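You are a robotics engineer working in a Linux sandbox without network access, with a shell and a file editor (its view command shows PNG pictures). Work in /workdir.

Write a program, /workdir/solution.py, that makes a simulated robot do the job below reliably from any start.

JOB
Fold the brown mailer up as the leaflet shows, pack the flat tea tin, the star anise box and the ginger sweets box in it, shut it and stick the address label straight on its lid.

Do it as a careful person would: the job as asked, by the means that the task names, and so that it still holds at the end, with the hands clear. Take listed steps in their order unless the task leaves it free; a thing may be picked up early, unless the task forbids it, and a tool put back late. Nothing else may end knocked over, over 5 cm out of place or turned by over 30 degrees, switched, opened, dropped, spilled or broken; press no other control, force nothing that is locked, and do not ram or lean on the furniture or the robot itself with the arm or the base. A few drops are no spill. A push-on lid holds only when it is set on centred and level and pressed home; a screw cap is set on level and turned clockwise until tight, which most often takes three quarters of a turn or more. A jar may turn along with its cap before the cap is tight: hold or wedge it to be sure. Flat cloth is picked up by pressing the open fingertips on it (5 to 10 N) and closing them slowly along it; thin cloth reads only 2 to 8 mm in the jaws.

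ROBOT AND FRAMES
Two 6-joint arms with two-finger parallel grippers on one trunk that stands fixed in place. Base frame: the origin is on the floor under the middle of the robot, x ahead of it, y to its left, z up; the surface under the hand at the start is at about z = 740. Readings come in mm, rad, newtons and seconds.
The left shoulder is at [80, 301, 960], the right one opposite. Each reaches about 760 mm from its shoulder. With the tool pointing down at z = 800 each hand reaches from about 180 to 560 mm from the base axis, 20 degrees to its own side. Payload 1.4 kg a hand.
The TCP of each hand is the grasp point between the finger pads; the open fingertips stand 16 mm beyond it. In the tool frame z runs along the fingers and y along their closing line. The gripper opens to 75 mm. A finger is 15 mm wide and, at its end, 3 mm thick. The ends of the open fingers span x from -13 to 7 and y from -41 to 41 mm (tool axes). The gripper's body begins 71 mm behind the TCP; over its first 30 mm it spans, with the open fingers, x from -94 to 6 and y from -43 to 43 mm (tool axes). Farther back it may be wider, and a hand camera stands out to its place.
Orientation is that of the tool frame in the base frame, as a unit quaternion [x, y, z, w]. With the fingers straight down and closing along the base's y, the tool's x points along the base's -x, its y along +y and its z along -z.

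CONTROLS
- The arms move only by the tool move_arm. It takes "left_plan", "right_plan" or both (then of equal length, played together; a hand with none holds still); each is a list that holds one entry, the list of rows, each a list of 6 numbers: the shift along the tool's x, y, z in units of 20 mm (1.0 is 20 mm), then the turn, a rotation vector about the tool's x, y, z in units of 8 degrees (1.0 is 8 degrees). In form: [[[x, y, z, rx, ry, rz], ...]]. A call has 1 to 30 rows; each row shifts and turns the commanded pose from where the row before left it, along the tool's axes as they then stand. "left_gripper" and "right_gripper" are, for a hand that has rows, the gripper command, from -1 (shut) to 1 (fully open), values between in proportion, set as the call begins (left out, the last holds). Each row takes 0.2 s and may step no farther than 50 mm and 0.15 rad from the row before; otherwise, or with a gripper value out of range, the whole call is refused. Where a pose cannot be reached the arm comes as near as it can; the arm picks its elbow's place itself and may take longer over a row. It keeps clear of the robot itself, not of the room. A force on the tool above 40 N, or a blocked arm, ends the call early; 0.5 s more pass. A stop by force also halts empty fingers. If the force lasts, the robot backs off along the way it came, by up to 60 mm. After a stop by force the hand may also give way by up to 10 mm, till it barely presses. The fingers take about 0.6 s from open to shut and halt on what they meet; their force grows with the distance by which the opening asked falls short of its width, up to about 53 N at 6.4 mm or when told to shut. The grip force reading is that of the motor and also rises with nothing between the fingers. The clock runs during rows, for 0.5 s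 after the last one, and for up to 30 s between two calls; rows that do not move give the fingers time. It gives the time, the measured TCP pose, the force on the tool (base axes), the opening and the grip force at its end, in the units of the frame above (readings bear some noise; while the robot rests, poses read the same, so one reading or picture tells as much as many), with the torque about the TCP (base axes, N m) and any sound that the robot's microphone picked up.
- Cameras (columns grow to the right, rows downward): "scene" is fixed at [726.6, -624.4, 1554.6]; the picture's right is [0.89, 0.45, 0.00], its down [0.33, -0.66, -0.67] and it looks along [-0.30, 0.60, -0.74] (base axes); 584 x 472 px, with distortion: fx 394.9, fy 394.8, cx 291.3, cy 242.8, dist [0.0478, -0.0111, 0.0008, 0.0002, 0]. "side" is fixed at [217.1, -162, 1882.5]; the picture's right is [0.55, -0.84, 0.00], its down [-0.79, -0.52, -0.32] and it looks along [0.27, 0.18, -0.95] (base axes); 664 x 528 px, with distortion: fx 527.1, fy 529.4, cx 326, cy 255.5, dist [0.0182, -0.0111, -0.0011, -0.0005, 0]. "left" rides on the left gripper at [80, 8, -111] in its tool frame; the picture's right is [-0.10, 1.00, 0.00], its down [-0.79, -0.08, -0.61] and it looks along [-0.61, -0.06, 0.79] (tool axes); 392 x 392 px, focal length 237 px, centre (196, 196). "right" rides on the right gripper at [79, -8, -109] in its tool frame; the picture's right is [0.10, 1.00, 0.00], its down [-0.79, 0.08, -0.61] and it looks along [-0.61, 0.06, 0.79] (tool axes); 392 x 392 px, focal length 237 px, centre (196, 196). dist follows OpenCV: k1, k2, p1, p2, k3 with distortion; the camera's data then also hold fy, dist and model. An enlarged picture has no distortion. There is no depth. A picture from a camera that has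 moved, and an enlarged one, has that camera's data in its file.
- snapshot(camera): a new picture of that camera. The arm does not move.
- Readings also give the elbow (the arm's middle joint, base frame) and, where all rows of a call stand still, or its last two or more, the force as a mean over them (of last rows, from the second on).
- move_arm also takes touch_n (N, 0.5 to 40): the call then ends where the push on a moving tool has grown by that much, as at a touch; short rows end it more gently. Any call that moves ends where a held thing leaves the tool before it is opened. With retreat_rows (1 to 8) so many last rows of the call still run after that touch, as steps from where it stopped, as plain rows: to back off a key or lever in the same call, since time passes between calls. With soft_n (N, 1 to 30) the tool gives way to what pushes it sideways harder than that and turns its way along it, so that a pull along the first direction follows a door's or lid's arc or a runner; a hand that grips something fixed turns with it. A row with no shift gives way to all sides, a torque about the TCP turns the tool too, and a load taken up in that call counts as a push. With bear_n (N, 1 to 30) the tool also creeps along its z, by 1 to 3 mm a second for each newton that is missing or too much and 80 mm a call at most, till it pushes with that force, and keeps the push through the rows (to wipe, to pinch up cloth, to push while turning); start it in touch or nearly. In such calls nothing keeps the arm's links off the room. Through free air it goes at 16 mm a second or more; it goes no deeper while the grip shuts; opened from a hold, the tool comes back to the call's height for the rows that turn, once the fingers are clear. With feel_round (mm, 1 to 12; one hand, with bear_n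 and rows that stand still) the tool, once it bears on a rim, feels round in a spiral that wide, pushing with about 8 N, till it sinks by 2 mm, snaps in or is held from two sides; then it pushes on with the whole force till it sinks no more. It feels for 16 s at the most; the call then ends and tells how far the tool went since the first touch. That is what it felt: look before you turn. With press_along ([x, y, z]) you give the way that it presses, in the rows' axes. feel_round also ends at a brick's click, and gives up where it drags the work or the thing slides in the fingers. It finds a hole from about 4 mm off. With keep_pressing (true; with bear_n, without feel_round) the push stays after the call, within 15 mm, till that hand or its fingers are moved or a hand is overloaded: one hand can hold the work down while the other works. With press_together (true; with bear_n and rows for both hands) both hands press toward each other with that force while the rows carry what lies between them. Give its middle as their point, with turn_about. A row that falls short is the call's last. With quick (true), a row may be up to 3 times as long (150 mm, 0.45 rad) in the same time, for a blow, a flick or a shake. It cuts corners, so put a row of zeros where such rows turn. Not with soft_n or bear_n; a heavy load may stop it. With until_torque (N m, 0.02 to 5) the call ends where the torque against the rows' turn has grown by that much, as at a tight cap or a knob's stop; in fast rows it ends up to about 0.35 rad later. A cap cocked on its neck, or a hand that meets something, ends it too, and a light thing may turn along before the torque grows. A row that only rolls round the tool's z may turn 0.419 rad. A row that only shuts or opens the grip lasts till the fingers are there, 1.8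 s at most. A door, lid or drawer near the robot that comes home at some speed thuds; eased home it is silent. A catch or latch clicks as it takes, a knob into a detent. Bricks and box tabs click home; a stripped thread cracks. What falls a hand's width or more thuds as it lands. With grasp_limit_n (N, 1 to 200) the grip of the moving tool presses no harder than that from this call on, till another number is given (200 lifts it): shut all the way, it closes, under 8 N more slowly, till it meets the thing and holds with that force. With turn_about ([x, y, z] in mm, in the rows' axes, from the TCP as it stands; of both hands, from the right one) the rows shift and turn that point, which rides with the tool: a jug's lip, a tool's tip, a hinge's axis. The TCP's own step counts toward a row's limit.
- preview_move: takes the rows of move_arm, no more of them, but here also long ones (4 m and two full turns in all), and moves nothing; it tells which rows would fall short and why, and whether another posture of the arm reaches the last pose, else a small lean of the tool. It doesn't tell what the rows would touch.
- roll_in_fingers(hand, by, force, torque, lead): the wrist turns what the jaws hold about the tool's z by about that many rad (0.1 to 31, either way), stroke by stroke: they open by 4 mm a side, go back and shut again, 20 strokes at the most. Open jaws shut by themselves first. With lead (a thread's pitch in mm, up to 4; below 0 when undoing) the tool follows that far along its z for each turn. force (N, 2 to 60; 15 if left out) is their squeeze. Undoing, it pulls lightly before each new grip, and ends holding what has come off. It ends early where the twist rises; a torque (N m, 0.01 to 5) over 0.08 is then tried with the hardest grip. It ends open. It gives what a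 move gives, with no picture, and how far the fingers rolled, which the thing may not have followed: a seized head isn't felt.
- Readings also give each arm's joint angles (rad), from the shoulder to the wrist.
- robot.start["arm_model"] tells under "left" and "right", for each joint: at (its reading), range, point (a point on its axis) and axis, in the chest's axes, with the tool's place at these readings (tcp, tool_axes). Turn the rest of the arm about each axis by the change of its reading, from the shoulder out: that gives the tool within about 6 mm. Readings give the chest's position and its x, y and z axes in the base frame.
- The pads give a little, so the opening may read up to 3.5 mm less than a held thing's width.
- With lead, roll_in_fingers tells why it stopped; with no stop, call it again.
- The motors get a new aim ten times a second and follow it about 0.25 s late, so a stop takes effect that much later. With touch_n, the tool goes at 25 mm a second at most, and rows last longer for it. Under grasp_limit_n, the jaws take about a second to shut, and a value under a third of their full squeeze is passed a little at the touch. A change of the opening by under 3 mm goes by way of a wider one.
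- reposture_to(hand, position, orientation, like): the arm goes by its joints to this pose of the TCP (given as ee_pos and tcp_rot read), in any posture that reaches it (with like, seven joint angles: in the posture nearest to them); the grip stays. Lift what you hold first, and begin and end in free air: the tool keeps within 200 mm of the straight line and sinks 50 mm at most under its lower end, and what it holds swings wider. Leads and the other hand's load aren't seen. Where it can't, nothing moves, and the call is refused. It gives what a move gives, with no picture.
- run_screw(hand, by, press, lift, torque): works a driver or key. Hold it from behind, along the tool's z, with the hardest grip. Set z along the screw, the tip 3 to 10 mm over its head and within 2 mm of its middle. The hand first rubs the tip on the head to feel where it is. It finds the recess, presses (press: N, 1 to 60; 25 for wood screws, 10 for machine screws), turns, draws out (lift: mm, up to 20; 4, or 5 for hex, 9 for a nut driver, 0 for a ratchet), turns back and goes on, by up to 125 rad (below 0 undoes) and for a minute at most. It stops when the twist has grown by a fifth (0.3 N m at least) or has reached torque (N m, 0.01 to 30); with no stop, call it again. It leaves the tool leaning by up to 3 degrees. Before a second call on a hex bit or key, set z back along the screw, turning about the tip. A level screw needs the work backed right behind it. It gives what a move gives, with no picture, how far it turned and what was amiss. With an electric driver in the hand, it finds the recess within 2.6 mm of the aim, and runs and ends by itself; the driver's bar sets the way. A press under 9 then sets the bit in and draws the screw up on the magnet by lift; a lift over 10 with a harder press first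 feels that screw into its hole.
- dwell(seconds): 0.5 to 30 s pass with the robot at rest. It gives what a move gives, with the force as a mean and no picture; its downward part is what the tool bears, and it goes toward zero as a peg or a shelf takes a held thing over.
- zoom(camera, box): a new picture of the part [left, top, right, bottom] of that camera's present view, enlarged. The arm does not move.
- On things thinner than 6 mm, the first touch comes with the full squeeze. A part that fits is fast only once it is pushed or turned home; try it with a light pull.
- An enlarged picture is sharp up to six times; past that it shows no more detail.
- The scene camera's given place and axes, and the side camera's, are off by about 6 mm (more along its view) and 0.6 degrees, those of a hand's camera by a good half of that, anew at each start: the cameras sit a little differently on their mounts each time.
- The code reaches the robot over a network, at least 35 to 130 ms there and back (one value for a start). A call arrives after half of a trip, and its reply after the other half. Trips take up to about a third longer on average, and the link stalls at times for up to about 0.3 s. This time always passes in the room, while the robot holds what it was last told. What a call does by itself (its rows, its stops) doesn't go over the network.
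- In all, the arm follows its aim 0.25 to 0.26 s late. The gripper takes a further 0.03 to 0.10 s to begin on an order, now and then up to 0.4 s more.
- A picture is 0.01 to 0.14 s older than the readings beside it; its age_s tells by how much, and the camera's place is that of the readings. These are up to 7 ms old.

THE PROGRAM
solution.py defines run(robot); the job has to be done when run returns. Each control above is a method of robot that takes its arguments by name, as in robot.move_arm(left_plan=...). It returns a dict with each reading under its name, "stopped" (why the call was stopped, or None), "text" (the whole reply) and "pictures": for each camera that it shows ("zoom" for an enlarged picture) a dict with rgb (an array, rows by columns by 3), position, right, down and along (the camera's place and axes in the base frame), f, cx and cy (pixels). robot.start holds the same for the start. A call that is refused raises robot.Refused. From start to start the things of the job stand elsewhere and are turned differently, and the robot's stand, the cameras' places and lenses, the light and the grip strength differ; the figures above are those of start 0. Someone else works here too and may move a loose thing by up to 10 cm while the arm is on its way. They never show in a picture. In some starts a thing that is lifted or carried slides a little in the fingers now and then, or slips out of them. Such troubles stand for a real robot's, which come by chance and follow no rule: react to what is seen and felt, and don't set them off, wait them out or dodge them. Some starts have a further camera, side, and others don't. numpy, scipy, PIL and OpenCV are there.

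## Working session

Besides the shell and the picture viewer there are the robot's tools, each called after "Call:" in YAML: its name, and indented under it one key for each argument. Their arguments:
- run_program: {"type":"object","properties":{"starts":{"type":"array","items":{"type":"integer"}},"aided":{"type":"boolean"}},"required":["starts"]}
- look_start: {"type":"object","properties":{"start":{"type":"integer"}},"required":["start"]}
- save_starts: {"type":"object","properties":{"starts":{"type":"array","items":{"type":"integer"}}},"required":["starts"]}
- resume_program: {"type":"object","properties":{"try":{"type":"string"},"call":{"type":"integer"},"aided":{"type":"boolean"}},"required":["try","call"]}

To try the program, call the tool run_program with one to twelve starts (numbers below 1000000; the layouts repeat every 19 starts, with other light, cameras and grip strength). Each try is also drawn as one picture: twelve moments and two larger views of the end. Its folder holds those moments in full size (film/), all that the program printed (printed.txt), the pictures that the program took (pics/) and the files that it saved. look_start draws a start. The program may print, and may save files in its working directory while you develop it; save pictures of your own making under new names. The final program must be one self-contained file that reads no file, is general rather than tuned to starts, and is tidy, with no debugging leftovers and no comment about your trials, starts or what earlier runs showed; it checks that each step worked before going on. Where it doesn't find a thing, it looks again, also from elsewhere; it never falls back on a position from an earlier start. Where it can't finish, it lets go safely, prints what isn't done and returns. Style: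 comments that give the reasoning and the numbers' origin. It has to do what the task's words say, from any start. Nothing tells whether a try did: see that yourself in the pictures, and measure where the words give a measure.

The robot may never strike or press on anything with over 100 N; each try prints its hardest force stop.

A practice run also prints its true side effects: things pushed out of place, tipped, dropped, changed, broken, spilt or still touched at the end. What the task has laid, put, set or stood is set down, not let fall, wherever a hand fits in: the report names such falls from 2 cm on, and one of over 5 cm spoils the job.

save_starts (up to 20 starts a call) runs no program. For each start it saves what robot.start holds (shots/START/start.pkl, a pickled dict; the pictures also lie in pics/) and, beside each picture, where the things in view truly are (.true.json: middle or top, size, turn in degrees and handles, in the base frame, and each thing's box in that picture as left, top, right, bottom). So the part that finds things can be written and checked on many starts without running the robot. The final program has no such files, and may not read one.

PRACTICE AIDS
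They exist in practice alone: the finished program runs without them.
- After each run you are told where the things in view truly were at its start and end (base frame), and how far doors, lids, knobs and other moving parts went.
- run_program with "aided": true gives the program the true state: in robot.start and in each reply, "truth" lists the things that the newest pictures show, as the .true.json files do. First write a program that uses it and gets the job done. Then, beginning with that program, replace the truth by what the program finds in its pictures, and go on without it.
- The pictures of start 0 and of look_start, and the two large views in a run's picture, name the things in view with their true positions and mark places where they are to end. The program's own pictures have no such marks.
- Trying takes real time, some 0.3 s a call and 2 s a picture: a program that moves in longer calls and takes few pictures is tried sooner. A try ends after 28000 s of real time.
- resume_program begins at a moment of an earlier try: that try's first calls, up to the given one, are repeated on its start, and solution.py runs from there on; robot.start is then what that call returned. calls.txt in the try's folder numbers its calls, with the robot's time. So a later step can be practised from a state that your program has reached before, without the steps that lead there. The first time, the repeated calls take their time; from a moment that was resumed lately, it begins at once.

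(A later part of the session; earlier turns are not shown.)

```bash
cd /workdir; for s in 64 68 74; do echo "=== $s"; awk '/== shut/{f=1} f' runs/058_start$s/log.txt | cut -c1-220; done; echo; tail -12 runs/058_start67/log.txt | cut -c1-220; cat jumps.py; cat lib.py
```

```text
=== 64
#517 == shut t=1297: flap=91 lid=89
    found feeder err -1,-1,-0 sh 94
#525 label: |r tip 474,-20,160 err 2,2,-1 F 0,-0,-3 op 0.4
#528 look fetch_: 391,102,-74 sh 67
    label at [-3.4 -5.  -0.1] [70.9]
#533 label: |r tip 24,-23,84 err 1,0,1 F -1,0,3 op 0.4
#549 look stick_: 390,102,-73 sh 59 lid=84
    label at [4.4 3.1 0.7] [54.8]
#553 == stick_label t=1395: box 391,103,741 y-73 lid=80
#554 == end t=1396: box 391,103,741 y-73 back=91 flap=98 front=89 LBear=90 LFear=90 Lliner=98 Lrim=81 Lwall=90 Lwing=89 lid=80 RBear=90 RFear=90 Rliner=98 Rrim=81 Rwall=90 Rwing=89
=== 68
#537 == shut t=1314: flap=88
    found feeder err -31,7,1 sh 30
    found feeder err -13,-4,84 sh 11,20,32,34
    found feeder err -19,5,5 sh 2,5,22,15,40,65
    found feeder err -27,6,2 sh 38
#557 label: |r tip 329,-93,160 err 1,0,-1 F 0,1,-3
#560 look fetch_: 389,103,-71 sh 56
    label at [ 43.3 -35.6  11.5] [5.5]
    label at [ 42.9 -26.7 -31.8] [13.7]
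    found feeder err -27,7,3 sh 37
TROUBLE stick_label the label is not in the fingers ['fetch_label']
#569 == end t=1363: box 390,102,741 y-72 back=91 flap=88 front=89 LBear=90 LFear=90 Lliner=96 Lrim=84 Lwall=90 Lwing=91 lid=91 RBear=90 RFear=90 Rliner=95 Rrim=84 Rwall=90 Rwing=89
=== 74
#543 == shut t=1320: box 397,99,741 y-75 flap=88 lid=91
    found feeder err -34,12,6 sh 26
    found feeder err -14,7,89 sh 35,25,36,36
    found feeder err -19,-9,96 sh 32,28,24,25,19,35
    found feeder err -22,-6,90 sh 34,26,28,27,15,25,0,16
TROUBLE stick_label not to be seen: the feeder ['fetch_label', 'survey']
#560 == end t=1344: box 397,99,741 y-75 back=91 flap=88 front=89 LBear=90 LFear=90 Lliner=98 Lrim=82 Lwall=90 Lwing=89 lid=91 RBear=90 RFear=90 Rliner=97 Rrim=82 Rwall=90 Rwing=89

    found star a err 1,4,1 sh 89
#394 gripped: |l tip -237,263,33 err 1,1,0 F -1,-9,-0 op 45.0
#399 look transf: 400,106,-73 sh 66
    found star a err 2,3,1 sh 59
    found ginger err 8,5,-0 sh 78
#406 resync: |l tip -199,385,46 err -0,-6,-10 F 3,10,-4 op 74.9
    found ginger err -24,-3,1 sh 42
#409 resync: |l tip -201,363,65 err -0,5,9 F -3,-10,1 op 74.9
    found ginger err 95,23,-83 sh 49
    l reach the ginger sweets box cost max 10000.0 at 0, mean 5000.0
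TROUBLE pack_goods the left hand has no room to reach the ginger sweets box ['transfer', 'take', 'draw_near', 'best', 'checked']
#412 == end t=1021: box 394,105,741 y-73 back=85 front=90 LBear=90 LFear=90 Lliner=98 Lrim=81 Lwall=90 Lwing=-3 RBear=90 RFear=90 Rliner=99 Rrim=80 Rwall=90
"""jumps.py runs... : things that moved while no hand was near; slides in the fingers"""
import sys; exec(open('lib.py').read())
idx={}
for f in glob.glob('state/*.pkl'): idx.setdefault(round(float(os.path.basename(f).split('_')[0])),[]).append(f)
for d in sys.argv[1:]:
    last={}; out=[]; tag=open(d+'/log.txt').readline(); t1=os.path.getmtime(d+'/calls.txt'); rel={}
    for l in open(d+'/calls.txt'):
        w=l.split()
        if w[-1] not in('move_arm','dwell'): continue
        t=float(w[1]); fs=[f for k in(-1,0,1) for f in idx.get(round(t)+k,[]) if abs(float(os.path.basename(f).split('_')[0])-t)<.45 and t1-5000<os.path.getmtime(f)<t1+5]
        S=[s for n,s in (pickle.load(open(f,'rb')) for f in fs) if n==int(w[0])]
        if len(S)!=1: continue
        r=S[0]['last_reply']
        for th in r.get('truth',[]):
            n=th['name']
            if n.startswith('brown mailer '): continue
            c=np.array(th['centre'],float); near=min(np.linalg.norm(c-r[h+'_ee_pos']) for h in SIDES)<(230 if 'brown' in n else 45)
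            if n in last and np.linalg.norm(c-last[n][0])>8 and not near and not last[n][1]: out.append(f'#{last[n][2]}-{w[0]} {n[:9]} {fmt(c-last[n][0])}')
            last[n]=c,near,w[0]
            if n in GOODS and near and abs(r['left_opening']-GOODS[n][0]+1)<3:
                p=Rotation.from_quat(r['left_tcp_rot']).inv().apply(c-r['left_ee_pos'])
                if n in rel and np.linalg.norm(p-rel[n])>7: out.append(f'#{w[0]} slide {n[:4]} {fmt(p-rel[n])}')
                rel[n]=p
            else: rel.pop(n,None)
    print(d[5:],'; '.join(out)[:400])
import glob
exec(''.join(open(f).read() for f in sorted(glob.glob('/workdir/src/[0-8]*.py'))+['/workdir/exp/dev.py']))
def state_at(run,c):
    r,s=run.split(':'); run=glob.glob(f'/workdir/runs/{int(r):03d}_start{s}')[0]
    t=[float(l.split()[1]) for l in open(run+'/calls.txt') if l.split()[0]==str(c)][0]
    fs=[f for f in glob.glob('/workdir/state/*.pkl') if abs(float(os.path.basename(f).split('_')[0])-t)<0.45 and pickle.load(open(f,'rb'))[0]==int(c)]
    return thaw(pickle.load(open(max(fs,key=os.path.getmtime),'rb'))[1])
def picture(f):
    import json
    d=json.load(open(f[:-4]+'.json')); d['rgb']=cv2.imread(f)[...,::-1]; return d
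def rig_at(run,c):
    global RIG
    s=state_at(run,c); K=type('K',(Aided,Job),{}); r=K.__new__(K); r.__dict__.update(s); RIG=r; return r
def pics_of(run):
    r,s=run.split(':'); d=glob.glob(f'/workdir/runs/{int(r):03d}_start{s}')[0]
    C=[int(l.split()[0]) for l in open(d+'/calls.txt') if l.split()[-1] in('snapshot','zoom')]
    F=[f for f in sorted(glob.glob(d+'/pics/*.png')) if '/000_' not in f]; return dict(zip(C[::-1],F[::-1]))
class Pic:
    def __init__(s,f): s.f=f
    def snapshot(s,camera): return {'pictures':{camera:picture(s.f)}}
```

```bash
cd /workdir; cat src/00_head.py src/10_geom.py src/45_room.py src/50_rig.py
```

```text
import itertools

import cv2
import numpy as np
from scipy import ndimage
from scipy.optimize import least_squares
from scipy.spatial import cKDTree
from scipy.spatial.transform import Rotation

X, Y, Z = np.eye(3)


# ---------------------------------------------------------------- poses (4 x 4 matrices, mm and degrees)

def unit(v):
    v = np.asarray(v, float)
    return v / np.linalg.norm(v)


def pose(position=(0, 0, 0), axes=np.eye(3)):
    T = np.zeros(np.broadcast_shapes(np.shape(position)[:-1], np.shape(axes)[:-2]) + (4, 4))
    T[..., :3, :3], T[..., :3, 3], T[..., 3, 3] = axes, position, 1
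    return T


def spin(k, angles):
    """Rotations about the k-th axis by an array of angles (rad)."""
    R = np.zeros(np.shape(angles) + (3, 3))
    i, j = (k + 1) % 3, (k + 2) % 3
    R[..., k, k], R[..., i, i], R[..., j, i] = 1, np.cos(angles), np.sin(angles)
    R[..., j, j], R[..., i, j] = R[..., i, i], -R[..., j, i]
    return R


def turn(axis, degrees, about=(0, 0, 0)):
    R = cv2.Rodrigues(unit(axis) * np.radians(degrees))[0]
    return pose(np.asarray(about, float) - R @ about, R)


def twist(v):
    """The pose of a shift v[:3] (mm) and a rotation vector v[3:] (rad)."""
    return pose(v[:3], cv2.Rodrigues(np.array(v[3:6], float))[0])


def inverse(T):
    return pose(-T[:3, :3].T @ T[:3, 3], T[:3, :3].T)


def apply(T, points):
    return np.asarray(points, float) @ T[:3, :3].T + T[:3, 3]


def rotvec(R):
    return Rotation.from_matrix(R[:3, :3]).as_rotvec()


def heading(v):
    return np.degrees(np.arctan2(v[1], v[0]))


def toward(degrees, rise=0.0):
    """The unit vector with this heading that rises by so many degrees."""
    a, e = np.radians([degrees, rise])
    return np.array([np.cos(a) * np.cos(e), np.sin(a) * np.cos(e), np.sin(e)])


def wrap(degrees, period=360):
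    return (degrees + period / 2) % period - period / 2


def level_pose(x, y, z, yaw):
    return pose((x, y, z)) @ turn(Z, yaw)


def spot_of(T):
    return np.array([*T[:2, 3], heading(T[:3, 0])])


def blend(A, B, t):
    D = inverse(A) @ B
    return A @ twist(t * np.r_[D[:3, 3], rotvec(D)])


def gap(A, B):
    """How far apart two poses are: mm, degrees."""
    D = inverse(A) @ B
    return np.linalg.norm(D[:3, 3]), np.degrees(np.linalg.norm(rotvec(D)))


def within(A, B, mm, degrees):
    return max(np.divide(gap(A, B), (mm, degrees))) < 1


# ---------------------------------------------------------------- the arm's linkage
# Lengths and ranges are those of robot.start["arm_model"]. The angles here are: swing about z, three
# pitches, the wrist's lean and its roll; the left and the right arm read them with mirrored signs.

UPPER_ARM, FOREARM, WRIST_LINK, ELBOW_CRANK = 264.0, 252.23, 74.0, 0.2402
WRIST_TO_TCP = np.array([44.0, 0.0, 166.3])
SHOULDER_OUT, SHOULDER_Z = 20.0, 960.0
ARM_BASE = {"left": np.array([60.0, 300.0, 0.0]), "right": np.array([60.0, -300.0, 0.0])}
JOINT_LOW = np.array([-2.58, -1.536, 0.035, -1.536, -1.536, -2.059])
JOINT_HIGH = np.array([2.58, 2.059, 3.054, 1.536, 1.536, 2.059])
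STRAIGHT_DOWN = np.diag([-1.0, 1.0, -1.0])


def linkage(side, q):
    """The tool's pose, and a point and the axis of each joint, for one set of joint angles or many."""
    swung = spin(2, q[..., 0])
    upper = swung @ spin(1, q[..., 1])
    fore = upper @ spin(1, q[..., 2] - ELBOW_CRANK)
    pitched = fore @ spin(1, q[..., 3] + ELBOW_CRANK - np.pi)
    R = pitched @ spin(0, q[..., 4]) @ spin(2, q[..., 5]) @ STRAIGHT_DOWN
    links = [SHOULDER_Z * swung[..., 2], SHOULDER_OUT * swung[..., 0], UPPER_ARM * upper[..., 2],
             FOREARM * fore[..., 2], -WRIST_LINK * pitched[..., 2], 0 * R[..., 2]]
    points = ARM_BASE[side] + np.cumsum(np.stack(links, -2), -2)
    axes = np.stack([swung[..., 2]] + 3 * [swung[..., 1]] + [pitched[..., 0], -R[..., 2]], -2)
    return pose(points[..., 5, :] + R @ WRIST_TO_TCP, R), points, axes


def joints_for(side, T):
    """The joint angles for tool poses, and the least room (degrees) that a joint has left; below 0 it is out of reach."""
    x, y, z = np.moveaxis(T[..., :3, 3] - T[..., :3, :3] @ WRIST_TO_TCP - ARM_BASE[side], -1, 0)
    swing = np.arctan2(y, x)
    M = spin(2, -swing) @ T[..., :3, :3] @ STRAIGHT_DOWN
    pitch, roll = np.arctan2(M[..., 0, 2], M[..., 2, 2]), np.arctan2(M[..., 1, 0], M[..., 1, 1])
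    lean = -np.arcsin(np.clip(M[..., 1, 2], -1, 1))
    r = np.hypot(x, y) - SHOULDER_OUT + WRIST_LINK * np.sin(pitch)
    h = z - SHOULDER_Z + WRIST_LINK * np.cos(pitch)
    cosine = (r * r + h * h - UPPER_ARM ** 2 - FOREARM ** 2) / (2 * UPPER_ARM * FOREARM)
    bend = np.arccos(np.clip(cosine, -1, 1))
    shoulder = np.pi / 2 - np.arctan2(h, r) - np.arctan2(FOREARM * np.sin(bend), UPPER_ARM + FOREARM * np.cos(bend))
    elbow = bend + ELBOW_CRANK
    q = np.stack([swing, shoulder, elbow, pitch + np.pi - shoulder - elbow, lean, roll], -1)
    stretch = bend - 0.15 - 3 * np.maximum(cosine - 1, 0)
    return q, np.degrees(np.minimum(np.minimum(q - JOINT_LOW, JOINT_HIGH - q).min(-1), stretch))


# ---------------------------------------------------------------- keeping clear

def hand_balls():
    """The hand as balls (x, y, z, radius, share of the opening), from the figures given and pictures of it."""
    balls = []
    # A finger is a wedge of 15 degrees whose one edge runs straight while the other flares toward -x.
    for z, back in ((13.5, -3), (8, -8), (2, -13), (-6, -19), (-16, -27), (-28, -37), (-41, -52), (-54, -80)):
        r = max(2.5, 1.25 + 0.15 * (16 - z))
        for x in np.linspace(7 - r, back, int(np.ceil((7 - r - back) / (2.2 * r))) + 1):
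            balls += [(x, s * (1.25 + 0.15 * (16 - z)), z, r, s / 2) for s in (1, -1)]
    balls += [(x, y, -80, 15, 0) for x in (-8, -32, -56, -80) for y in (-29, 0, 29)]
    balls += [(-44, 0, z, 32, 0) for z in (-112, -140, -166)] + [(-80, 0, -108, 18, 0)]
    balls += [(x, 0, -111, 12, 0) for x in (0, 20, 40, 60)] + [(80, 0, -111, 24, 0)]
    return np.array(balls)


HAND_BALLS = hand_balls()
# So many balls come first that make up the fingers' ends, which may touch the work.
FINGER_ENDS = int((HAND_BALLS[:, 2] > -20).sum())
# The clearance that each ball would like: little at the fingertips, whose place is known best.
ELBOW_ROOM = np.r_[np.minimum(4 + 0.2 * (16 - HAND_BALLS[:, 2]), 20), [25] * 12]
# The skin of the shut fingers' ends.
FINGER_SKIN = np.array([(x, y, 16 - s) for s in np.arange(0, 40, 2.0) for x in np.linspace(-3 - 0.84 * s, 7, 3 + int(s / 10))
                        for y in (-2.6 - 0.27 * s, 2.6 + 0.27 * s)])


def arm_balls(side, T, opening):
    """Middles and radii of balls that cover the whole arm with its tool at T (one pose or many)."""
    _, p, axes = linkage(side, joints_for(side, T)[0])
    local = HAND_BALLS[:, :3] + np.outer(HAND_BALLS[:, 4] * opening, Y)
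    hand = local @ np.swapaxes(T[..., :3, :3], -1, -2) + T[..., None, :3, 3]
    p, lean = np.moveaxis(p, -2, 0), axes[..., 4, :]
    wrist = [p[4] + 62 * lean, (p[3] + p[4]) / 2 + 40 * lean]
    links = [p[k] + t * (p[k + 1] - p[k]) for k in (1, 2) for t in (0.2, 0.4, 0.6, 0.8, 1.0)]
    return np.concatenate([hand, np.stack(wrist + links, -2)], -2), np.r_[HAND_BALLS[:, 3], [40] * 12]


class Prism:
    """An obstacle: a convex outline in the frame T, between two heights."""

    def __init__(self, T, outline, low, high):
        self.frame, self.half = T @ pose((0, 0, (low + high) / 2)), (high - low) / 2
        self.outline = cv2.convexHull(np.array(outline, np.float32))[:, 0]
        edges = np.roll(self.outline, -1, 0) - self.outline
        self.normals = edges[:, ::-1] * (1, -1) / np.linalg.norm(edges, axis=1, keepdims=True)
        self.offsets = np.sum(self.normals * self.outline, 1)

    def distance(self, points):
        local = apply(inverse(self.frame), points.reshape(-1, 3)).T
        aside, above = (self.normals @ local[:2] - self.offsets[:, None]).max(0), abs(local[2]) - self.half
        outside = np.sqrt(np.maximum(aside, 0) ** 2 + np.maximum(above, 0) ** 2)
        return (outside + np.minimum(np.maximum(aside, above), 0)).reshape(points.shape[:-1])


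class Balls:
    """An arm as an obstacle to the other one."""

    def __init__(self, middles, radii):
        self.groups = [(cKDTree(middles[radii == r]), r) for r in np.unique(radii[radii > 11.9])]
        self.groups += [(cKDTree(middles[(radii > low) & (radii <= high)]), high - 1) for low, high in ((0, 5), (5, 11.9))]
        self.all = cKDTree(middles)

    def distance(self, points):
        distance = np.full(points.shape[:-1], 80.0)
        near = self.all.query(points, distance_upper_bound=120, eps=0.2)[0] < 120
        distance[near] = np.min([tree.query(points[near])[0] - r for tree, r in self.groups], 0)
        return distance


def block(T, low, high):
    return Prism(T, [(x, y) for x in (low[0], high[0]) for y in (low[1], high[1])], low[2], high[2])


def panel_prisms(place, angles):
    return {name: Prism(place @ move, PANELS[name][3], 0, CARD) for name, move in folded(angles).items()}


def own_clearance(side, q):
    """How far the arm is from where the robot, going by these joint readings, stops it.

    That is with the hand 70 mm off the axis of its shoulder or 50 off the upper arm's, or just within the slab's room.
    """
    (middles, radii), n = arm_balls(side, linkage(side, q)[0], 0), len(HAND_BALLS)
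    hand, size = middles[..., n - 1::-4, :], radii[n - 1::-4]
    upper_arm = np.linalg.norm(hand[..., None, :] - middles[..., None, n + 2:n + 7, :], axis=-1).min(-1) - 50
    shoulder = np.linalg.norm(hand - ARM_BASE[side] - np.minimum(hand[..., 2:], SHOULDER_Z) * Z, axis=-1) - 70
    return np.minimum((np.minimum(upper_arm, shoulder) - size).min(-1), (FURNITURE["slab"].distance(middles) - radii).min(-1) + 11)


def clearance(arm, T, opening, obstacles):
    middles, radii = arm_balls(arm.side, T, opening)
    return np.min([own_clearance(arm.side, arm.joints(T)[0])] + [(o.distance(middles) - radii).min(-1) for o in obstacles.values()], 0)


def strain(arm, poses, opening, obstacles, touching=()):
    """A cost for each pose: 0 with room all round, about 1 for each thing that it grazes, and far more for a clash."""
    q, room = arm.joints(poses)
    cost = np.where(room < 0, 1e4, 1.5 * np.maximum(1 - room / 22, 0) ** 2 + np.maximum(8 - room, 0) ** 2)
    middles, radii = arm_balls(arm.side, poses[room >= 0], opening)
    cost[room >= 0] += np.maximum(12 - own_clearance(arm.side, q[room >= 0]), 0)
    for name, obstacle in obstacles.items():
        clear = obstacle.distance(middles) - radii
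        clear[:, :FINGER_ENDS] += 99 * (name in touching)
        near = np.clip(1 - clear / ELBOW_ROOM, 0, 1) ** 2
        cost[room >= 0] += 2 * near[:, FINGER_ENDS:].max(1) + near[:, :FINGER_ENDS].max(1) + np.maximum(-clear, 0).sum(1)
    return cost


def stances():
    """Orientations of a hand about 14 degrees apart that point level or down, and the neighbours of each."""
    axes = [spin(2, a) @ spin(1, np.radians(90 + dip)) @ spin(2, np.radians(np.arange(0, 360, 15)))
            for dip in (90, 78, 66, 54, 43, 32, 21, 10)
            for a in np.linspace(0, 2 * np.pi, int(26 * np.cos(np.radians(dip))) + 1, endpoint=False)]
    axes = np.concatenate(axes)
    apart, neighbours = cKDTree(axes.reshape(-1, 9)).query(axes.reshape(-1, 9), 24)
    return axes, neighbours, np.degrees(apart / np.sqrt(2))


STANCES, NEIGHBOURS, APART = stances()

# The table, the slab that carries the arms and the mast on it, with the room that the robot keeps round them.
FURNITURE = {"table": block(np.eye(4), (-500, -2000, 0), (2000, 2000, TABLE_Z)),
             "slab": block(np.eye(4), (-70, -430, 810), (182, 430, 870)),
             "mast": block(np.eye(4), (-100, -60, 0), (40, 60, 1700))}


def obstacle(name, T):
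    if name == "feeder":
        return block(T, (-56, -22, 0), (56, 94, 74))
    if name == "leaflet":
        # The easel is a triangle seen from its side.
        return Prism(T @ pose(axes=np.c_[Y, Z, X]), [(-8, 0), (146, 275), (240, 0)], -215, 215)
    return block(T, GOODS[name] * (-0.5, -0.5, 0), GOODS[name] * (0.5, 0.5, 1))


# ---------------------------------------------------------------- moving

class Trouble(Exception):
    """A step did not come off."""


SIDES = ("left", "right")
OTHER = {"left": "right", "right": "left"}
SIGN = {"left": -1, "right": 1}


def hand(tip, pointing, edge, opening=0.0, finger=0):
    """The tool pose with the fingertips (or finger +1 or -1 alone) at tip, and the fingers' straight edge toward edge."""
    z = unit(pointing)
    x = unit(edge - z * np.dot(edge, z))
    axes = np.c_[x, np.cross(z, x), z]
    return pose(np.asarray(tip, float) - axes @ (TIP + finger * opening / 2 * Y), axes)


class Rig:
    """Both arms, moved in true poses."""

    def __init__(self, robot):
        self.robot = robot
        self.arms = {side: Arm(side, robot.start) for side in SIDES}
        self.random = np.random.default_rng(0)
        self.heard = ""
        self.holding, self.farthest, self.locked, self.carrying = {}, {}, {}, None
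        # What is known of the room: the mailer's place and crease angles, and the poses of the other things.
        self.place, self.angles, self.things = None, {}, {}

    def obstacles(self, side, place=None, angles=None, alone=False):
        found, other = dict(FURNITURE), self.arms[OTHER[side]]
        if not alone:
            found["arm"] = Balls(*arm_balls(other.side, other.pose, other.opening))
        found.update({name: obstacle(name, T) for name, T in self.things.items()})
        if self.place is not None:
            found.update(panel_prisms(self.place if place is None else place, angles or self.angles))
        return found

    def call(self, control, **arguments):
        reply = getattr(self.robot, control)(**arguments)
        for arm in self.arms.values():
            arm.take(reply)
        self.heard += reply["text"]
        return reply

    def move(self, paths, step=20.0, swing=7.0, openings=None, **options):
        """Take each hand in paths through its true poses, all in step. Tells whether they ran to the end."""
        paths = {side: [self.arms[side].goal] + list(path) for side, path in paths.items()}
        aims = {side: [] for side in paths}
        for k in range(1, max(map(len, paths.values()))):
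            legs = {side: (path[min(k, len(path)) - 1], path[min(k, len(path) - 1)]) for side, path in paths.items()}
            n = int(np.ceil(max(max(np.divide(gap(*leg), (step, swing))) for leg in legs.values()) + 1e-6))
            for side, leg in legs.items():
                aims[side] += [self.arms[side].read_of(blend(*leg, (i + 1) / n)) for i in range(n)]
        for first in range(0, len(aims[side]), 30):
            arguments = dict(options)
            for side in paths:
                poses = [self.arms[side].aim] + aims[side][first:first + 30]
                steps = [inverse(A) @ B for A, B in zip(poses, poses[1:])]
                arguments[side + "_plan"] = [[np.r_[D[:3, 3] / 20, np.degrees(rotvec(D)) / 8].tolist() for D in steps]]
                if side in (openings or {}):
                    arguments[side + "_gripper"] = float(np.clip(openings[side] / 37.5 - 1, -1, 1))
            reply = self.call("move_arm", **arguments)
            cut_short = bool(reply["stopped"]) or "out of reach" in reply["text"]
            for side in paths:
                self.arms[side].aim = self.arms[side].read if cut_short else aims[side][first:first + 30][-1]
                self.arms[side].astray |= "out of reach" in reply["text"]
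            if reply["stopped"] and len(paths) == 1:
                # A stop also makes the other hand's measured pose its commanded one, so its hold has to be renewed.
                other = self.arms[OTHER[side]]
                goal, other.aim = other.goal, other.read
                if other.side in self.holding and f"({other.side} hand)" not in reply["text"]:
                    self.go(other.side, goal)
            if cut_short:
                return False
        return True

    def go(self, side, *poses, opening=None, **options):
        return self.move({side: poses}, openings=None if opening is None else {side: opening}, **options)

    def set_opening(self, side, opening, **options):
        self.go(side, self.arms[side].goal, opening=opening, **options)

    def route(self, side, start, end, opening, margin=12.0):
        """Tool poses that lead from start to end clear of all obstacles; None if none is found.

        It tries the straight way in joint angles, then grows a tree from either end (RRT-connect).
        """
        arm, obstacles = self.arms[side], self.obstacles(side)
        base = arm.base(arm.terms)

        def tool(q):
            return base @ linkage(side, q)[0]

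        ends = [joints_for(side, inverse(base) @ T)[0] for T in (start, end)]
        low = np.minimum.reduce([JOINT_LOW + 0.07 + [0, 0, 0.45, 0, 0, 0], *ends])
        high = np.maximum.reduce([JOINT_HIGH - 0.07, *ends])
        # About how far the hand goes for one rad of each joint.
        lever = np.array([400, 400, 350, 230, 170, 90])
        # An end may lie nearer to things than the margin; the way has to draw clear from there.
        at_ends = np.minimum(clearance(arm, tool(np.array(ends)), opening, obstacles), margin) - 0.5

        def free(a, b):
            q = np.linspace(a, b, int(np.linalg.norm((b - a) * lever) / 8) + 2)
            needed = (at_ends + 0.12 * np.linalg.norm((q[:, None] - ends) * lever, axis=2)).min(1)
            return (clearance(arm, tool(q), opening, obstacles) >= np.minimum(needed, margin)).all()

        way = ends if free(*ends) else None
        trees = [([q], [None]) for q in ends]
        for k in range(2500):
            if way:
                break
            middle = ends[0] + self.random.uniform() * (ends[1] - ends[0])
            sample = np.clip(middle + self.random.normal(0, [.25, .3, .35, .45, .45, .5]) - [0, .2, 0, 0, 0, 0], low, high)
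            nodes, parents = trees[k % 2]
            near = int(np.argmin(np.linalg.norm((np.array(nodes) - sample) * lever, axis=1)))
            stride = self.random.uniform(20, 140) / np.linalg.norm((sample - nodes[near]) * lever)
            q = nodes[near] + (sample - nodes[near]) * min(1.0, stride)
            if not free(nodes[near], q):
                continue
            nodes.append(q)
            parents.append(near)
            far = int(np.argmin(np.linalg.norm((np.array(trees[1 - k % 2][0]) - q) * lever, axis=1)))
            if free(q, trees[1 - k % 2][0][far]):
                halves = []
                for (nodes, parents), i in zip(trees, (far, -1) if k % 2 else (-1, far)):
                    halves.append([])
                    while i is not None:
                        halves[-1].append(nodes[i])
                        i = parents[i]
                way = halves[0][::-1] + halves[1]
        if not way:
            return None

        def spaced(way):
            return [way[0]] + [q for a, b in zip(way, way[1:])
                               for q in np.linspace(a, b, int(np.linalg.norm((b - a) * lever) / 32) + 2)[1:]]

        for _ in range(2 * (len(way) > 2)):
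            dense, way = spaced(way)[::-1], [way[-1]]
            while len(dense) > 1:
                reach = next((i for i in range(len(dense) - 1, 1, -1) if free(dense[0], dense[i])), 1)
                way.append(dense[reach])
                dense = dense[reach:]
        return [tool(q) for q in spaced(way)[1:]]

    def travel(self, side, end, opening=None, margin=12.0):
        arm = self.arms[side]
        if arm.joints(end)[1] < 0:
            raise Trouble(f"the {side} hand can't reach {end[:3, 3].round()}")
        for _ in range(3):
            way = self.route(side, arm.goal, end, max(arm.opening, opening or 0), margin)
            if way is None:
                margin /= 2
            elif self.go(side, *way, opening=opening, step=42.0, swing=8.2):
                break
        else:
            raise Trouble(f"the {side} hand found no way to {end[:3, 3].round()}")
        if arm.astray or gap(arm.read, arm.aim)[0] > 6:
            note("resync", side)
            self.call("reposture_to", hand=side, position=arm.aim[:3, 3].tolist(),
                      orientation=Rotation.from_matrix(arm.aim[:3, :3]).as_quat().tolist())
            arm.astray = False

    def let_go(self, side):
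        """Undo a hold, which is noted as the opening that frees it and the shifts that lead away from it."""
        if side in self.holding:
            T, (opening, shifts) = self.arms[side].pose, self.holding.pop(side)
            if opening:
                self.go(side, T, opening=opening, grasp_limit_n=200)
            self.go(side, *pose(shifts) @ T, step=14)

    def bent(self, **angles):
        """A state of the mailer: its place and its crease angles."""
        return self.place, {**self.angles, **angles}

    def checked(self, side, costs, what):
        note("plan", side, what, np.round(costs, 1))
        if max(costs) > 30:
            raise Trouble(f"the {side} hand has no room to {what}")

    def best(self, side, ways, opening, what, touching=(), extra=0.0, states=None):
        """Of several ways (runs of poses, one for each state), the one with the most room."""
        ways = np.array(ways)
        states, openings = states or ways.shape[1] * [self.bent()], np.broadcast_to(opening, ways.shape[1])
        costs = np.array([strain(self.arms[side], ways[:, k], openings[k], self.obstacles(side, *state), touching)
                          for k, state in enumerate(states)])
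        best = np.argmin(costs.max(0) + costs.mean(0) + extra)
        note("path", ways[best], side, states, costs[:, best], openings[np.argmax(costs[:, best])])
        self.checked(side, costs[:, best], what)
        return list(ways[best])
```

```bash
cd /workdir; cat src/55_sight.py src/60_hands.py
```

```text
# ---------------------------------------------------------------- looking round

# Where the mailer is folded, its front toward the robot: both wrists have the most room there.
WORK_PLACE = level_pose(412, 105, TABLE_Z, -81)
# Where it is packed and shut: turned a little farther, so that the left hand reaches over the open lid.
PACK_PLACE = level_pose(399, 105, TABLE_Z, -73)
# Where a free hand keeps its camera: near the body and high up, out of the other hand's way.
PERCH = {"left": np.array([215.0, 370.0, 1040.0]), "right": np.array([215.0, -170.0, 1040.0])}
# The part of the table that is searched for each thing, and the turns that it may have.
HAUNTS = {"blank": ((260, -300), (640, 420)), "feeder": ((220, -560), (680, -80), (-180, 0)),
          "leaflet": ((500, -620), (860, -60), (-135, -45)), **{name: ((200, -60), (830, 700)) for name in GOODS}}
TABLE_GRID = np.array([(x, y, TABLE_Z) for x in range(150, 1100, 10) for y in range(-800, 1000, 10)])
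CARD_RGB = np.array([160.0, 128.0, 90.0])


class Scout(Rig):
    def __init__(self, robot):
        super().__init__(robot)
        # For each fixed camera a first view, whose pose is put right later; for each camera the gains that undo its cast.
        self.fixed = {name: View(picture) for name, picture in robot.start.get("pictures", {}).items() if name in ("scene", "side")}
        self.gains = {}
        self.table_seen = np.zeros((0, 3))

    def masked(self, view):
        for side, arm in self.arms.items():
            view.hide(*arm_balls(side, arm.pose, arm.opening))
        return view

    def hand_view(self, side):
        view = View(self.robot.snapshot(camera=side)["pictures"][side], self.gains.get(side, 1.0))
        view.camera = self.arms[side].camera()
        return self.masked(view)

    def fixed_view(self, name, middle=None, radius=300.0):
        """A fixed camera's whole picture, or the part round a point enlarged."""
        first = self.fixed[name]
        size = first.size
        half = size if middle is None else first.K[0, 0] * radius / np.linalg.norm(middle - first.camera[:3, 3]) * size / size[0]
        if half[0] > 0.45 * size[0]:
            picture = self.robot.snapshot(camera=name)["pictures"][name]
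        else:
            at = np.clip(first.project(middle), half + 1, size - half - 1)
            picture = self.robot.zoom(camera=name, box=np.r_[at - half, at + half].tolist())["pictures"]["zoom"]
        view = View(picture, self.gains.get(name, 1.0))
        view.camera = first.camera @ inverse(first.given) @ view.given
        return self.masked(view)

    def aim_camera(self, side, target, spot=None):
        """Bring a hand's camera to about this spot, with the target just clear of the shut fingers in its picture."""
        arm, spot = self.arms[side], PERCH[side] if spot is None else spot
        shifts = np.array([(x, y, z) for x in (-40, 0, 40, 80) for y in (-90, -45, 0, 45, 90) for z in (-50, 0, 50)])
        poses = []
        for camera in spot + shifts:
            ahead = unit(target - camera)
            T = hand((0, 0, 0), ahead, -toward(heading(ahead))) @ turn(Y, 19)
            poses.append([pose(camera - (T @ arm.mount)[:3, 3]) @ T])
        T, = self.best(side, poses, 0, "look", extra=np.sum((shifts / 130) ** 2, 1))
        if not within(T, arm.goal, 15, 4) or arm.opening > 3:
            self.travel(side, T, opening=0)

    def watch(self, side, target, spot=None):
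        self.aim_camera(side, target, spot)
        return self.hand_view(side)

    def park(self, *sides):
        for side in sides:
            self.let_go(side)
            self.aim_camera(side, apply(WORK_PLACE if self.place is None else self.place, (0, 35, 45)))

    def look(self, expected={}, lying="floor", busy=None):
        """Bring the mailer's place and angles up to date. The last step should have left the expected angles."""
        guess = spot_of(self.place @ folded(self.angles)[lying])
        self.angles = {**self.angles, **expected}
        self.place = laid(guess, self.angles, lying)
        free = [side for side in SIDES if side not in (*self.holding, busy)]
        self.park(*free)
        views = [self.hand_view(side) for side in free]
        views += [self.fixed_view(name, apply(self.place, (0, 50, 60)), 290) for name in self.fixed if name in self.gains]
        for attempt in range(4):
            if attempt > 1:
                views += [self.watch(side, self.place[:3, 3], PERCH[side] + (0, 300 * attempt - 750, 60)) for side in free]
            spot, angles, share = track(views, guess, self.angles, lying, expected, attempt > 0)
            note("tracked", views, spot, angles, share, lying, expected, guess)
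            if share > 0.42:
                self.place, self.angles = laid(spot, angles, lying), {**angles, **self.locked}
                return
        raise Trouble("the mailer is lost from sight")

    def balance(self, name, view):
        spots = apply(self.place, [(*spot, CARD) for spot in PRESS_SPOTS])
        pixels = view.project(spots)[None]
        on_card = view.tones_at(pixels)[1] > 0.3
        if on_card.sum() > 20:
            self.gains[name] = self.gains.get(name, 1.0) * CARD_RGB / np.percentile(view.sample(pixels)[on_card], 70, axis=0)

    def find_blank(self):
        """Find the flat blank, and correct the fixed cameras by it. All later poses are reckoned from this place."""
        for attempt in range(3):
            views = [self.fixed_view(name) for name in self.fixed]
            views += [self.hand_view(side) for side in SIDES if attempt == 2]
            self.place, shares = LOOKS["blank"].seek(views, *HAUNTS["blank"])
            note("blank", shares * 100)
            if shares.max() > 0.25:
                break
            self.place = None
            for side, s in SIGN.items():
                self.aim_camera(side, WORK_PLACE[:3, 3], PERCH[side] - (1 - attempt) * s * 200 * Y)
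        else:
            raise Trouble("the flat mailer is not to be seen")
        self.angles = dict.fromkeys(list(PANELS)[1:], 0.0)
        for name, first in self.fixed.items():
            view = self.fixed_view(name, apply(self.place, 80 * Y))
            fit = camera_from_blank(view, inverse(self.blank_in(view)) @ view.camera, (10, 5, 3, 2))
            if fit:
                view.camera = self.place @ fit[0]
                first.camera = view.camera @ inverse(view.given) @ first.given
                self.balance(name, view)
                note("fixed", name, np.array(gap(first.camera, first.given)))

    def blank_in(self, view):
        """Where a camera that is some degrees off sees the blank."""
        spot, yaw = self.place[:2, 3], heading(self.place[:3, 0])
        return LOOKS["blank"].seek([view], spot - 88, spot + 88, (yaw - 14, yaw + 15))[0]

    def calibrate(self, side, low, high, count):
        """Learn the arm's errors from pictures of the flat blank, taken in postures that differ as much as may be."""
        arm, place, known = self.arms[side], self.place, len(self.arms[side].sightings)
        edge = apply(place, BLANK_EDGE[0][::4])
        poses = pose(self.random.uniform(low, high, (12000, 3)), self.random.choice(STANCES[STANCES[:, 2, 2] < -0.3], 12000))

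        def shows_blank(T):
            # The lower half of the picture is filled by the gripper.
            local = apply(inverse(T @ arm.mount), edge)
            slopes = local[:, :2] / np.maximum(local[:, 2:], 1)
            slopes = slopes[(abs(slopes - (0, -0.38)) < (0.76, 0.39)).all(1)]
            return len(slopes) >= 33 and np.linalg.eigvalsh(np.cov(slopes.T))[0] >= 0.175 ** 2

        poses = np.array([T for T in poses[joints_for(side, poses)[1] > 8] if shows_blank(T)]).reshape(-1, 4, 4)[:800]
        stations = poses[clearance(arm, poses, 75, self.obstacles(side)) > 28][:200]
        if len(stations) < count:
            raise Trouble(f"the {side} hand can't get a view of the blank")
        postures = joints_for(side, stations)[0] * [2.5, 1.5, 1, 1, 1.5, 1]
        chosen = [int(np.argmax(stations[:, 2, 3]))]
        while len(chosen) < count + 4:
            chosen.append(int(np.argmax(np.linalg.norm(postures[:, None] - postures[chosen], axis=2).min(1))))
        order, rest = chosen[:1], chosen[1:count]
        while rest:
            order.append(min(rest, key=lambda i: abs(postures[i] - postures[order[-1]]).max()))
            rest.remove(order[-1])
        for i in order + chosen[count:]:
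            way = self.route(side, arm.goal, stations[i], 75, margin=25)
            if way is None or not self.go(side, *way, way[-1], opening=75, step=42.0, swing=8.2):
                continue
            view = self.hand_view(side)
            seen_at = self.blank_in(view) if len(arm.sightings) < 5 else place
            fit = camera_from_blank(view, inverse(seen_at) @ view.camera, (18, 12, 6, 3, 2))
            if fit:
                view.camera = place @ fit[0]
                note("learn", side, gap(view.camera, arm.camera()), arm.learn(view.camera, fit[1]))
                if side not in self.gains:
                    self.balance(side, view)
            if len(arm.sightings) == known + count:
                return
        raise Trouble(f"the {side} hand's camera can't make out the blank")

    def centre_frame(self):
        """The fixed cameras misplace the blank by up to 30 mm, so both arms seem shifted by as much. Shift all back."""
        shift = np.mean([arm.terms[18:20] for arm in self.arms.values()], 0)
        back = pose((*-shift, 0))
        for arm in self.arms.values():
            arm.terms[18:20] -= shift
        for view in self.fixed.values():
            view.camera = back @ view.camera
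        self.place, self.table_seen = back @ self.place, apply(back, self.table_seen)
        self.things = {name: back @ T for name, T in self.things.items()}

    def survey(self, side, names):
        """Find these things on one hand's half of the table, from more and more places till all are seen."""
        s, missing = -SIGN[side], list(names)
        views = [self.fixed_view(name) for name in self.fixed if name in self.gains]
        for y, near, far in ((320, (370, 390), (620, 300)), (150, (340, 260), (600, 140)), (480, (360, 560), (600, 520))):
            views += [self.watch(side, np.array([x, s * aim, TABLE_Z]), np.array([190, s * y, 1080])) for x, aim in (near, far)]
            for name in list(missing):
                T, shares = LOOKS[name].seek(views, *HAUNTS[name])
                note("found", name, T, shares)
                if shares.max() > (0.17 if name == "leaflet" else 0.4):
                    self.things[name] = T
                    missing.remove(name)
            for view in views[-2:]:
                light, warmth, _ = view.tones_at(view.project(TABLE_GRID).reshape(95, -1, 2))
                blue = ndimage.binary_opening((warmth < -0.03) & (light > 4.2), np.ones((5, 5)))
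                self.table_seen = np.r_[self.table_seen, TABLE_GRID[blue.ravel()]]
            note("views", "survey", views)
            if not missing:
                return
        if missing != ["leaflet"]:
            raise Trouble("not to be seen: the " + ", the ".join(missing))

    def on_table(self, points):
        """The table top is convex, so it covers the hull of all that was seen of it."""
        return Prism(np.eye(4), self.table_seen[:, :2], 0, 2000).distance(points) < 0


# ---------------------------------------------------------------- what the hands do to the card

def springs_back_to(angle):
    """Where a crease comes to rest after it was held at this angle for CREEP seconds; its first 12 degrees are elastic."""
    return 0.66 * (angle - 12)


CREEP = 8.0
OUTER, INNER = -1, 1


def touch_poses(frame, panel, spot, face, gap=0.0):
    """For each stance, the pose at which the shut fingers touch one face of a panel, their tips over spot.

    Where the fingers cross the panel's edge and touch with their side, the tips stand off the face; that costs.
    """
    prism = Prism(np.eye(4), PANELS[panel][3], 0, CARD)
    skin = (FINGER_SKIN - TIP) @ np.swapaxes(frame[:3, :3].T @ STANCES, 1, 2)
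    over = ((skin[..., :2] + spot) @ prism.normals.T - prism.offsets).max(2) < 0
    heights = np.where(over, -face * skin[..., 2], -9)
    stand_off, contact = heights.max(1), skin[np.arange(len(skin)), heights.argmax(1)]
    tips = apply(frame, (*spot, CARD / 2) + np.outer(face * (CARD / 2 + stand_off + gap), Z))
    sunk = np.maximum(TABLE_Z - tips[:, 2] - (STANCES[:, 2] @ (FINGER_SKIN - TIP).T).min(1), 0)
    cost = (stand_off / 16) ** 2 + np.sum((contact[:, :2] / 45) ** 2, 1) + (sunk / 2) ** 2
    return pose(tips + np.outer(sunk, Z) - STANCES @ TIP, STANCES), cost


def drawn_back(T, distance):
    """Along the middle of the fingers' taper, so that they stay within the room they took up."""
    return T @ pose(distance * unit((-0.36, 0, -1)))


def cheapest_way(costs):
    """One stance for each station, such that their costs and the turning between them are least."""
    total, came_from = costs[0], []
    for cost in costs[1:]:
        ways = total[NEIGHBOURS] + 0.12 * (APART > 0) + (APART / 40) ** 2
        came_from.append(NEIGHBOURS[np.arange(len(total)), ways.argmin(1)])
        total = ways.min(1) + cost
    way = [int(total.argmin())]
    for links in came_from[::-1]:
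        way.append(links[way[-1]])
    return way[::-1]


class Hands(Scout):
    def press_pose(self, side, panel, spots, states=(), lean=35.0):
        """Where to press a panel on the table, leaning away from the other hand and clear of the mailer in all states."""
        frame = self.place @ folded(self.angles)[panel]
        poses, cost = map(np.concatenate, zip(*[touch_poses(frame, panel, spot, INNER) for spot in spots]))
        wish = toward(-100 if side == "right" else 100, 90 - lean)
        cost += 6 * (1 - poses[:, :3, :3] @ unit((-0.36, 0, -1)) @ wish)
        worst = np.zeros(len(cost))
        for k, state in enumerate([(self.place, self.angles), *states[::-2]]):
            keep = np.argsort(cost + worst)[:500 if k > 1 else 2500]
            poses, cost = poses[keep], cost[keep]
            worst = np.maximum(worst[keep], strain(self.arms[side], poses, 0, self.obstacles(side, *state), (panel, "table")))
        best = np.argmin(cost + worst)
        self.checked(side, [(cost + worst)[best]], f"hold the {panel} down")
        return poses[best]

    def hold(self, side, panel, spots, states=(), force=15.0, lean=35.0):
        self.let_go(side)
        self.press(side, self.press_pose(side, panel, spots, states, lean), force)

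    def press(self, side, T, force):
        self.travel(side, self.clear_of(side, T), opening=0)
        self.go(side, pose(4 * Z) @ T, T, pressing(side, T, -force * Z), step=7, swing=3)
        self.holding[side] = 0, [0 * Z, 4 * Z, (self.clear_of(side, T) - T)[:3, 3]]

    def stroke(self, side, spots, states, face=OUTER, start=None):
        """A pose for each state (place, angles) at which the shut fingers touch the card at that state's spot."""
        stations = []
        for k, (spot, (place, angles)) in enumerate(zip(spots, states)):
            panel = panel_at(spot)
            poses, cost = touch_poses(place @ folded(angles)[panel], panel, spot, face, gap=0 if k else 3.0)
            cost[cost < 9] += strain(self.arms[side], poses[cost < 9], 0, self.obstacles(side, place, angles), (panel, "table"))
            cost[cost >= 9] *= 1.5
            stations.append((poses, cost))
        if start is not None:
            stations[0] = np.tile(start, (len(STANCES), 1, 1)), 30 * np.sum((STANCES - start[:3, :3]) ** 2, (1, 2))
        way = cheapest_way([cost for _, cost in stations])
        path = [poses[i] for (poses, _), i in zip(stations, way)]
        note("path", path, side, states, [cost[i] for (_, cost), i in zip(stations, way)])
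        self.checked(side, [cost[i] for (_, cost), i in zip(stations, way)], f"fold the {panel}")
        return path

    def approach(self, side, T):
        self.travel(side, self.clear_of(side, T), opening=0)
        self.go(side, T, step=8)

    def clear_of(self, side, T):
        return next((A for A in (drawn_back(T, d) for d in (25, 18, 12, 6)) if self.arms[side].joints(A)[1] > 2), T)

    def sweep(self, side, spots, states, push, back_to=0, face=OUTER, wait=CREEP, start=None):
        """Push the card through its states, wait, and ease it back to the state back_to.

        The last of the spots holds for all further states; push is the force needed at first and at the end.
        """
        spots = spots + spots[-1:] * len(states)
        path = self.stroke(side, spots, states, face, start)
        if start is None:
            self.approach(side, path[0])
        note("under", side)
        aims = [pressing(side, T, -face * force * (place @ folded(angles)[panel_at(spot)])[:3, 2])
                for T, spot, (place, angles), force in zip(path, spots, states, np.linspace(*push, len(path)))]
        if not self.go(side, *aims[1:], step=10, swing=5):
            # Something is in the way: go back from where the hand was stopped.
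            path, back_to, wait = path[:1 + np.argmin([gap(T, self.arms[side].pose)[0] for T in path])], 0, 0
        note("swept", side)
        if wait:
            self.call("dwell", seconds=wait)
        self.go(side, *path[back_to:][::-1], self.clear_of(side, path[back_to]), step=16)

    def pry_wing(self, side, s, overtravel):
        """Lift a wing off the table by the friction of one fingertip against its cut edge, till the crease takes a set."""
        def path(skew, dip, finger, press):
            pointing = toward(90 + s * 90 + skew, -dip)
            edge = finger * np.cross(pointing, Z)
            arc = [(8, 76), (-0.4, 70)] + [(a, 60.3 - press * (1 - a / 110)) for a in range(0, 46, 5)]
            return [self.place @ hand((s * (81.4 + r * np.cos(np.radians(a))), 197, 1 + r * np.sin(np.radians(a))),
                                      pointing, edge, 24, finger) for a, r in arc]

        obstacles = self.obstacles(side)
        choices = [(skew, dip, finger) for skew in range(-30, 31, 6) for dip in (30, 35, 40) for finger in (1, -1)]
        costs = [strain(self.arms[side], np.array(path(*c, overtravel))[::2], 24, obstacles, obstacles).max()
                 + (c[0] / 22) ** 2 + ((c[1] - 33) / 9) ** 2 for c in choices]
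        self.checked(side, [min(costs)], "lift a wing")
        note("pry", choices[int(np.argmin(costs))])
        way = path(*choices[int(np.argmin(costs))], overtravel)
        self.travel(side, way[0], opening=24)
        self.go(side, way[1], way[2], step=4)
        note("push", side)
        self.go(side, *way[3:], *6 * way[-1:], step=6)
        note("up", side)
        self.go(side, way[-1] @ pose(-35 * Z), step=12)

    def drag(self, goal):
        """One stroke of sliding the flat blank to a place, under the fingertips of both hands."""
        ends, aims, places = {}, {}, [blend(self.place, goal, t) for t in np.linspace(0, 1, 11)]
        for side, s in SIGN.items():
            wish = apply(inverse(places[5]), (410, min(goal[1, 3], 110) - s * 125, TABLE_Z))[:2]
            # Pressing down farther than 460 mm from its base, the arm is nearly straight and can't push on.
            far = np.max([np.linalg.norm(PRESS_SPOTS - apply(inverse(place), ARM_BASE[side])[:2], axis=1) for place in places], 0)
            spot = PRESS_SPOTS[np.argmin(np.linalg.norm(PRESS_SPOTS - wish, axis=1) + 2 * np.maximum(far - 460, 0))]
            tips = np.array([apply(place, (*spot, CARD + 1)) for place in places])
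            # A fingertip that runs ahead of its wrist digs in and jams, so the wrist leads a little.
            ahead = unit(tips[-1] - tips[0] + 1e-3 * X)
            T = self.best(side, pose(tips[::5] - (STANCES @ TIP)[:, None], STANCES[:, None]), 0, "slide the blank", [*PANELS, "table"],
                          30 * STANCES @ unit(WRIST_TO_TCP + TIP) @ unit(Z + 0.1 * ahead), [(place, self.angles) for place in places[::5]])[0]
            self.press(side, T, 9)
            ends[side] = pose(tips[1:] - tips[0]) @ self.arms[side].pose
            aims[side] = [pressing(side, T, 3 * ahead - 9 * Z) for T in ends[side]]
        unhindered = self.move(aims, step=12)
        # The soft wrists trail behind: make up for that, then take the side load off again.
        for _ in range(3):
            lags = {side: (apply(ends[side][-1], TIP) - apply(arm.pose, TIP)) * (1, 1, 0) for side, arm in self.arms.items()}
            note("lag", lags)
            if unhindered and max(map(np.linalg.norm, lags.values())) > 3:
                unhindered = self.move({side: [pose(lags[side]) @ arm.goal] for side, arm in self.arms.items()}, step=6)
        self.move({side: [pressing(side, arm.pose, -9 * Z)] for side, arm in self.arms.items()})
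        for side in SIDES:
            self.let_go(side)
        self.place = goal
        self.look()
```

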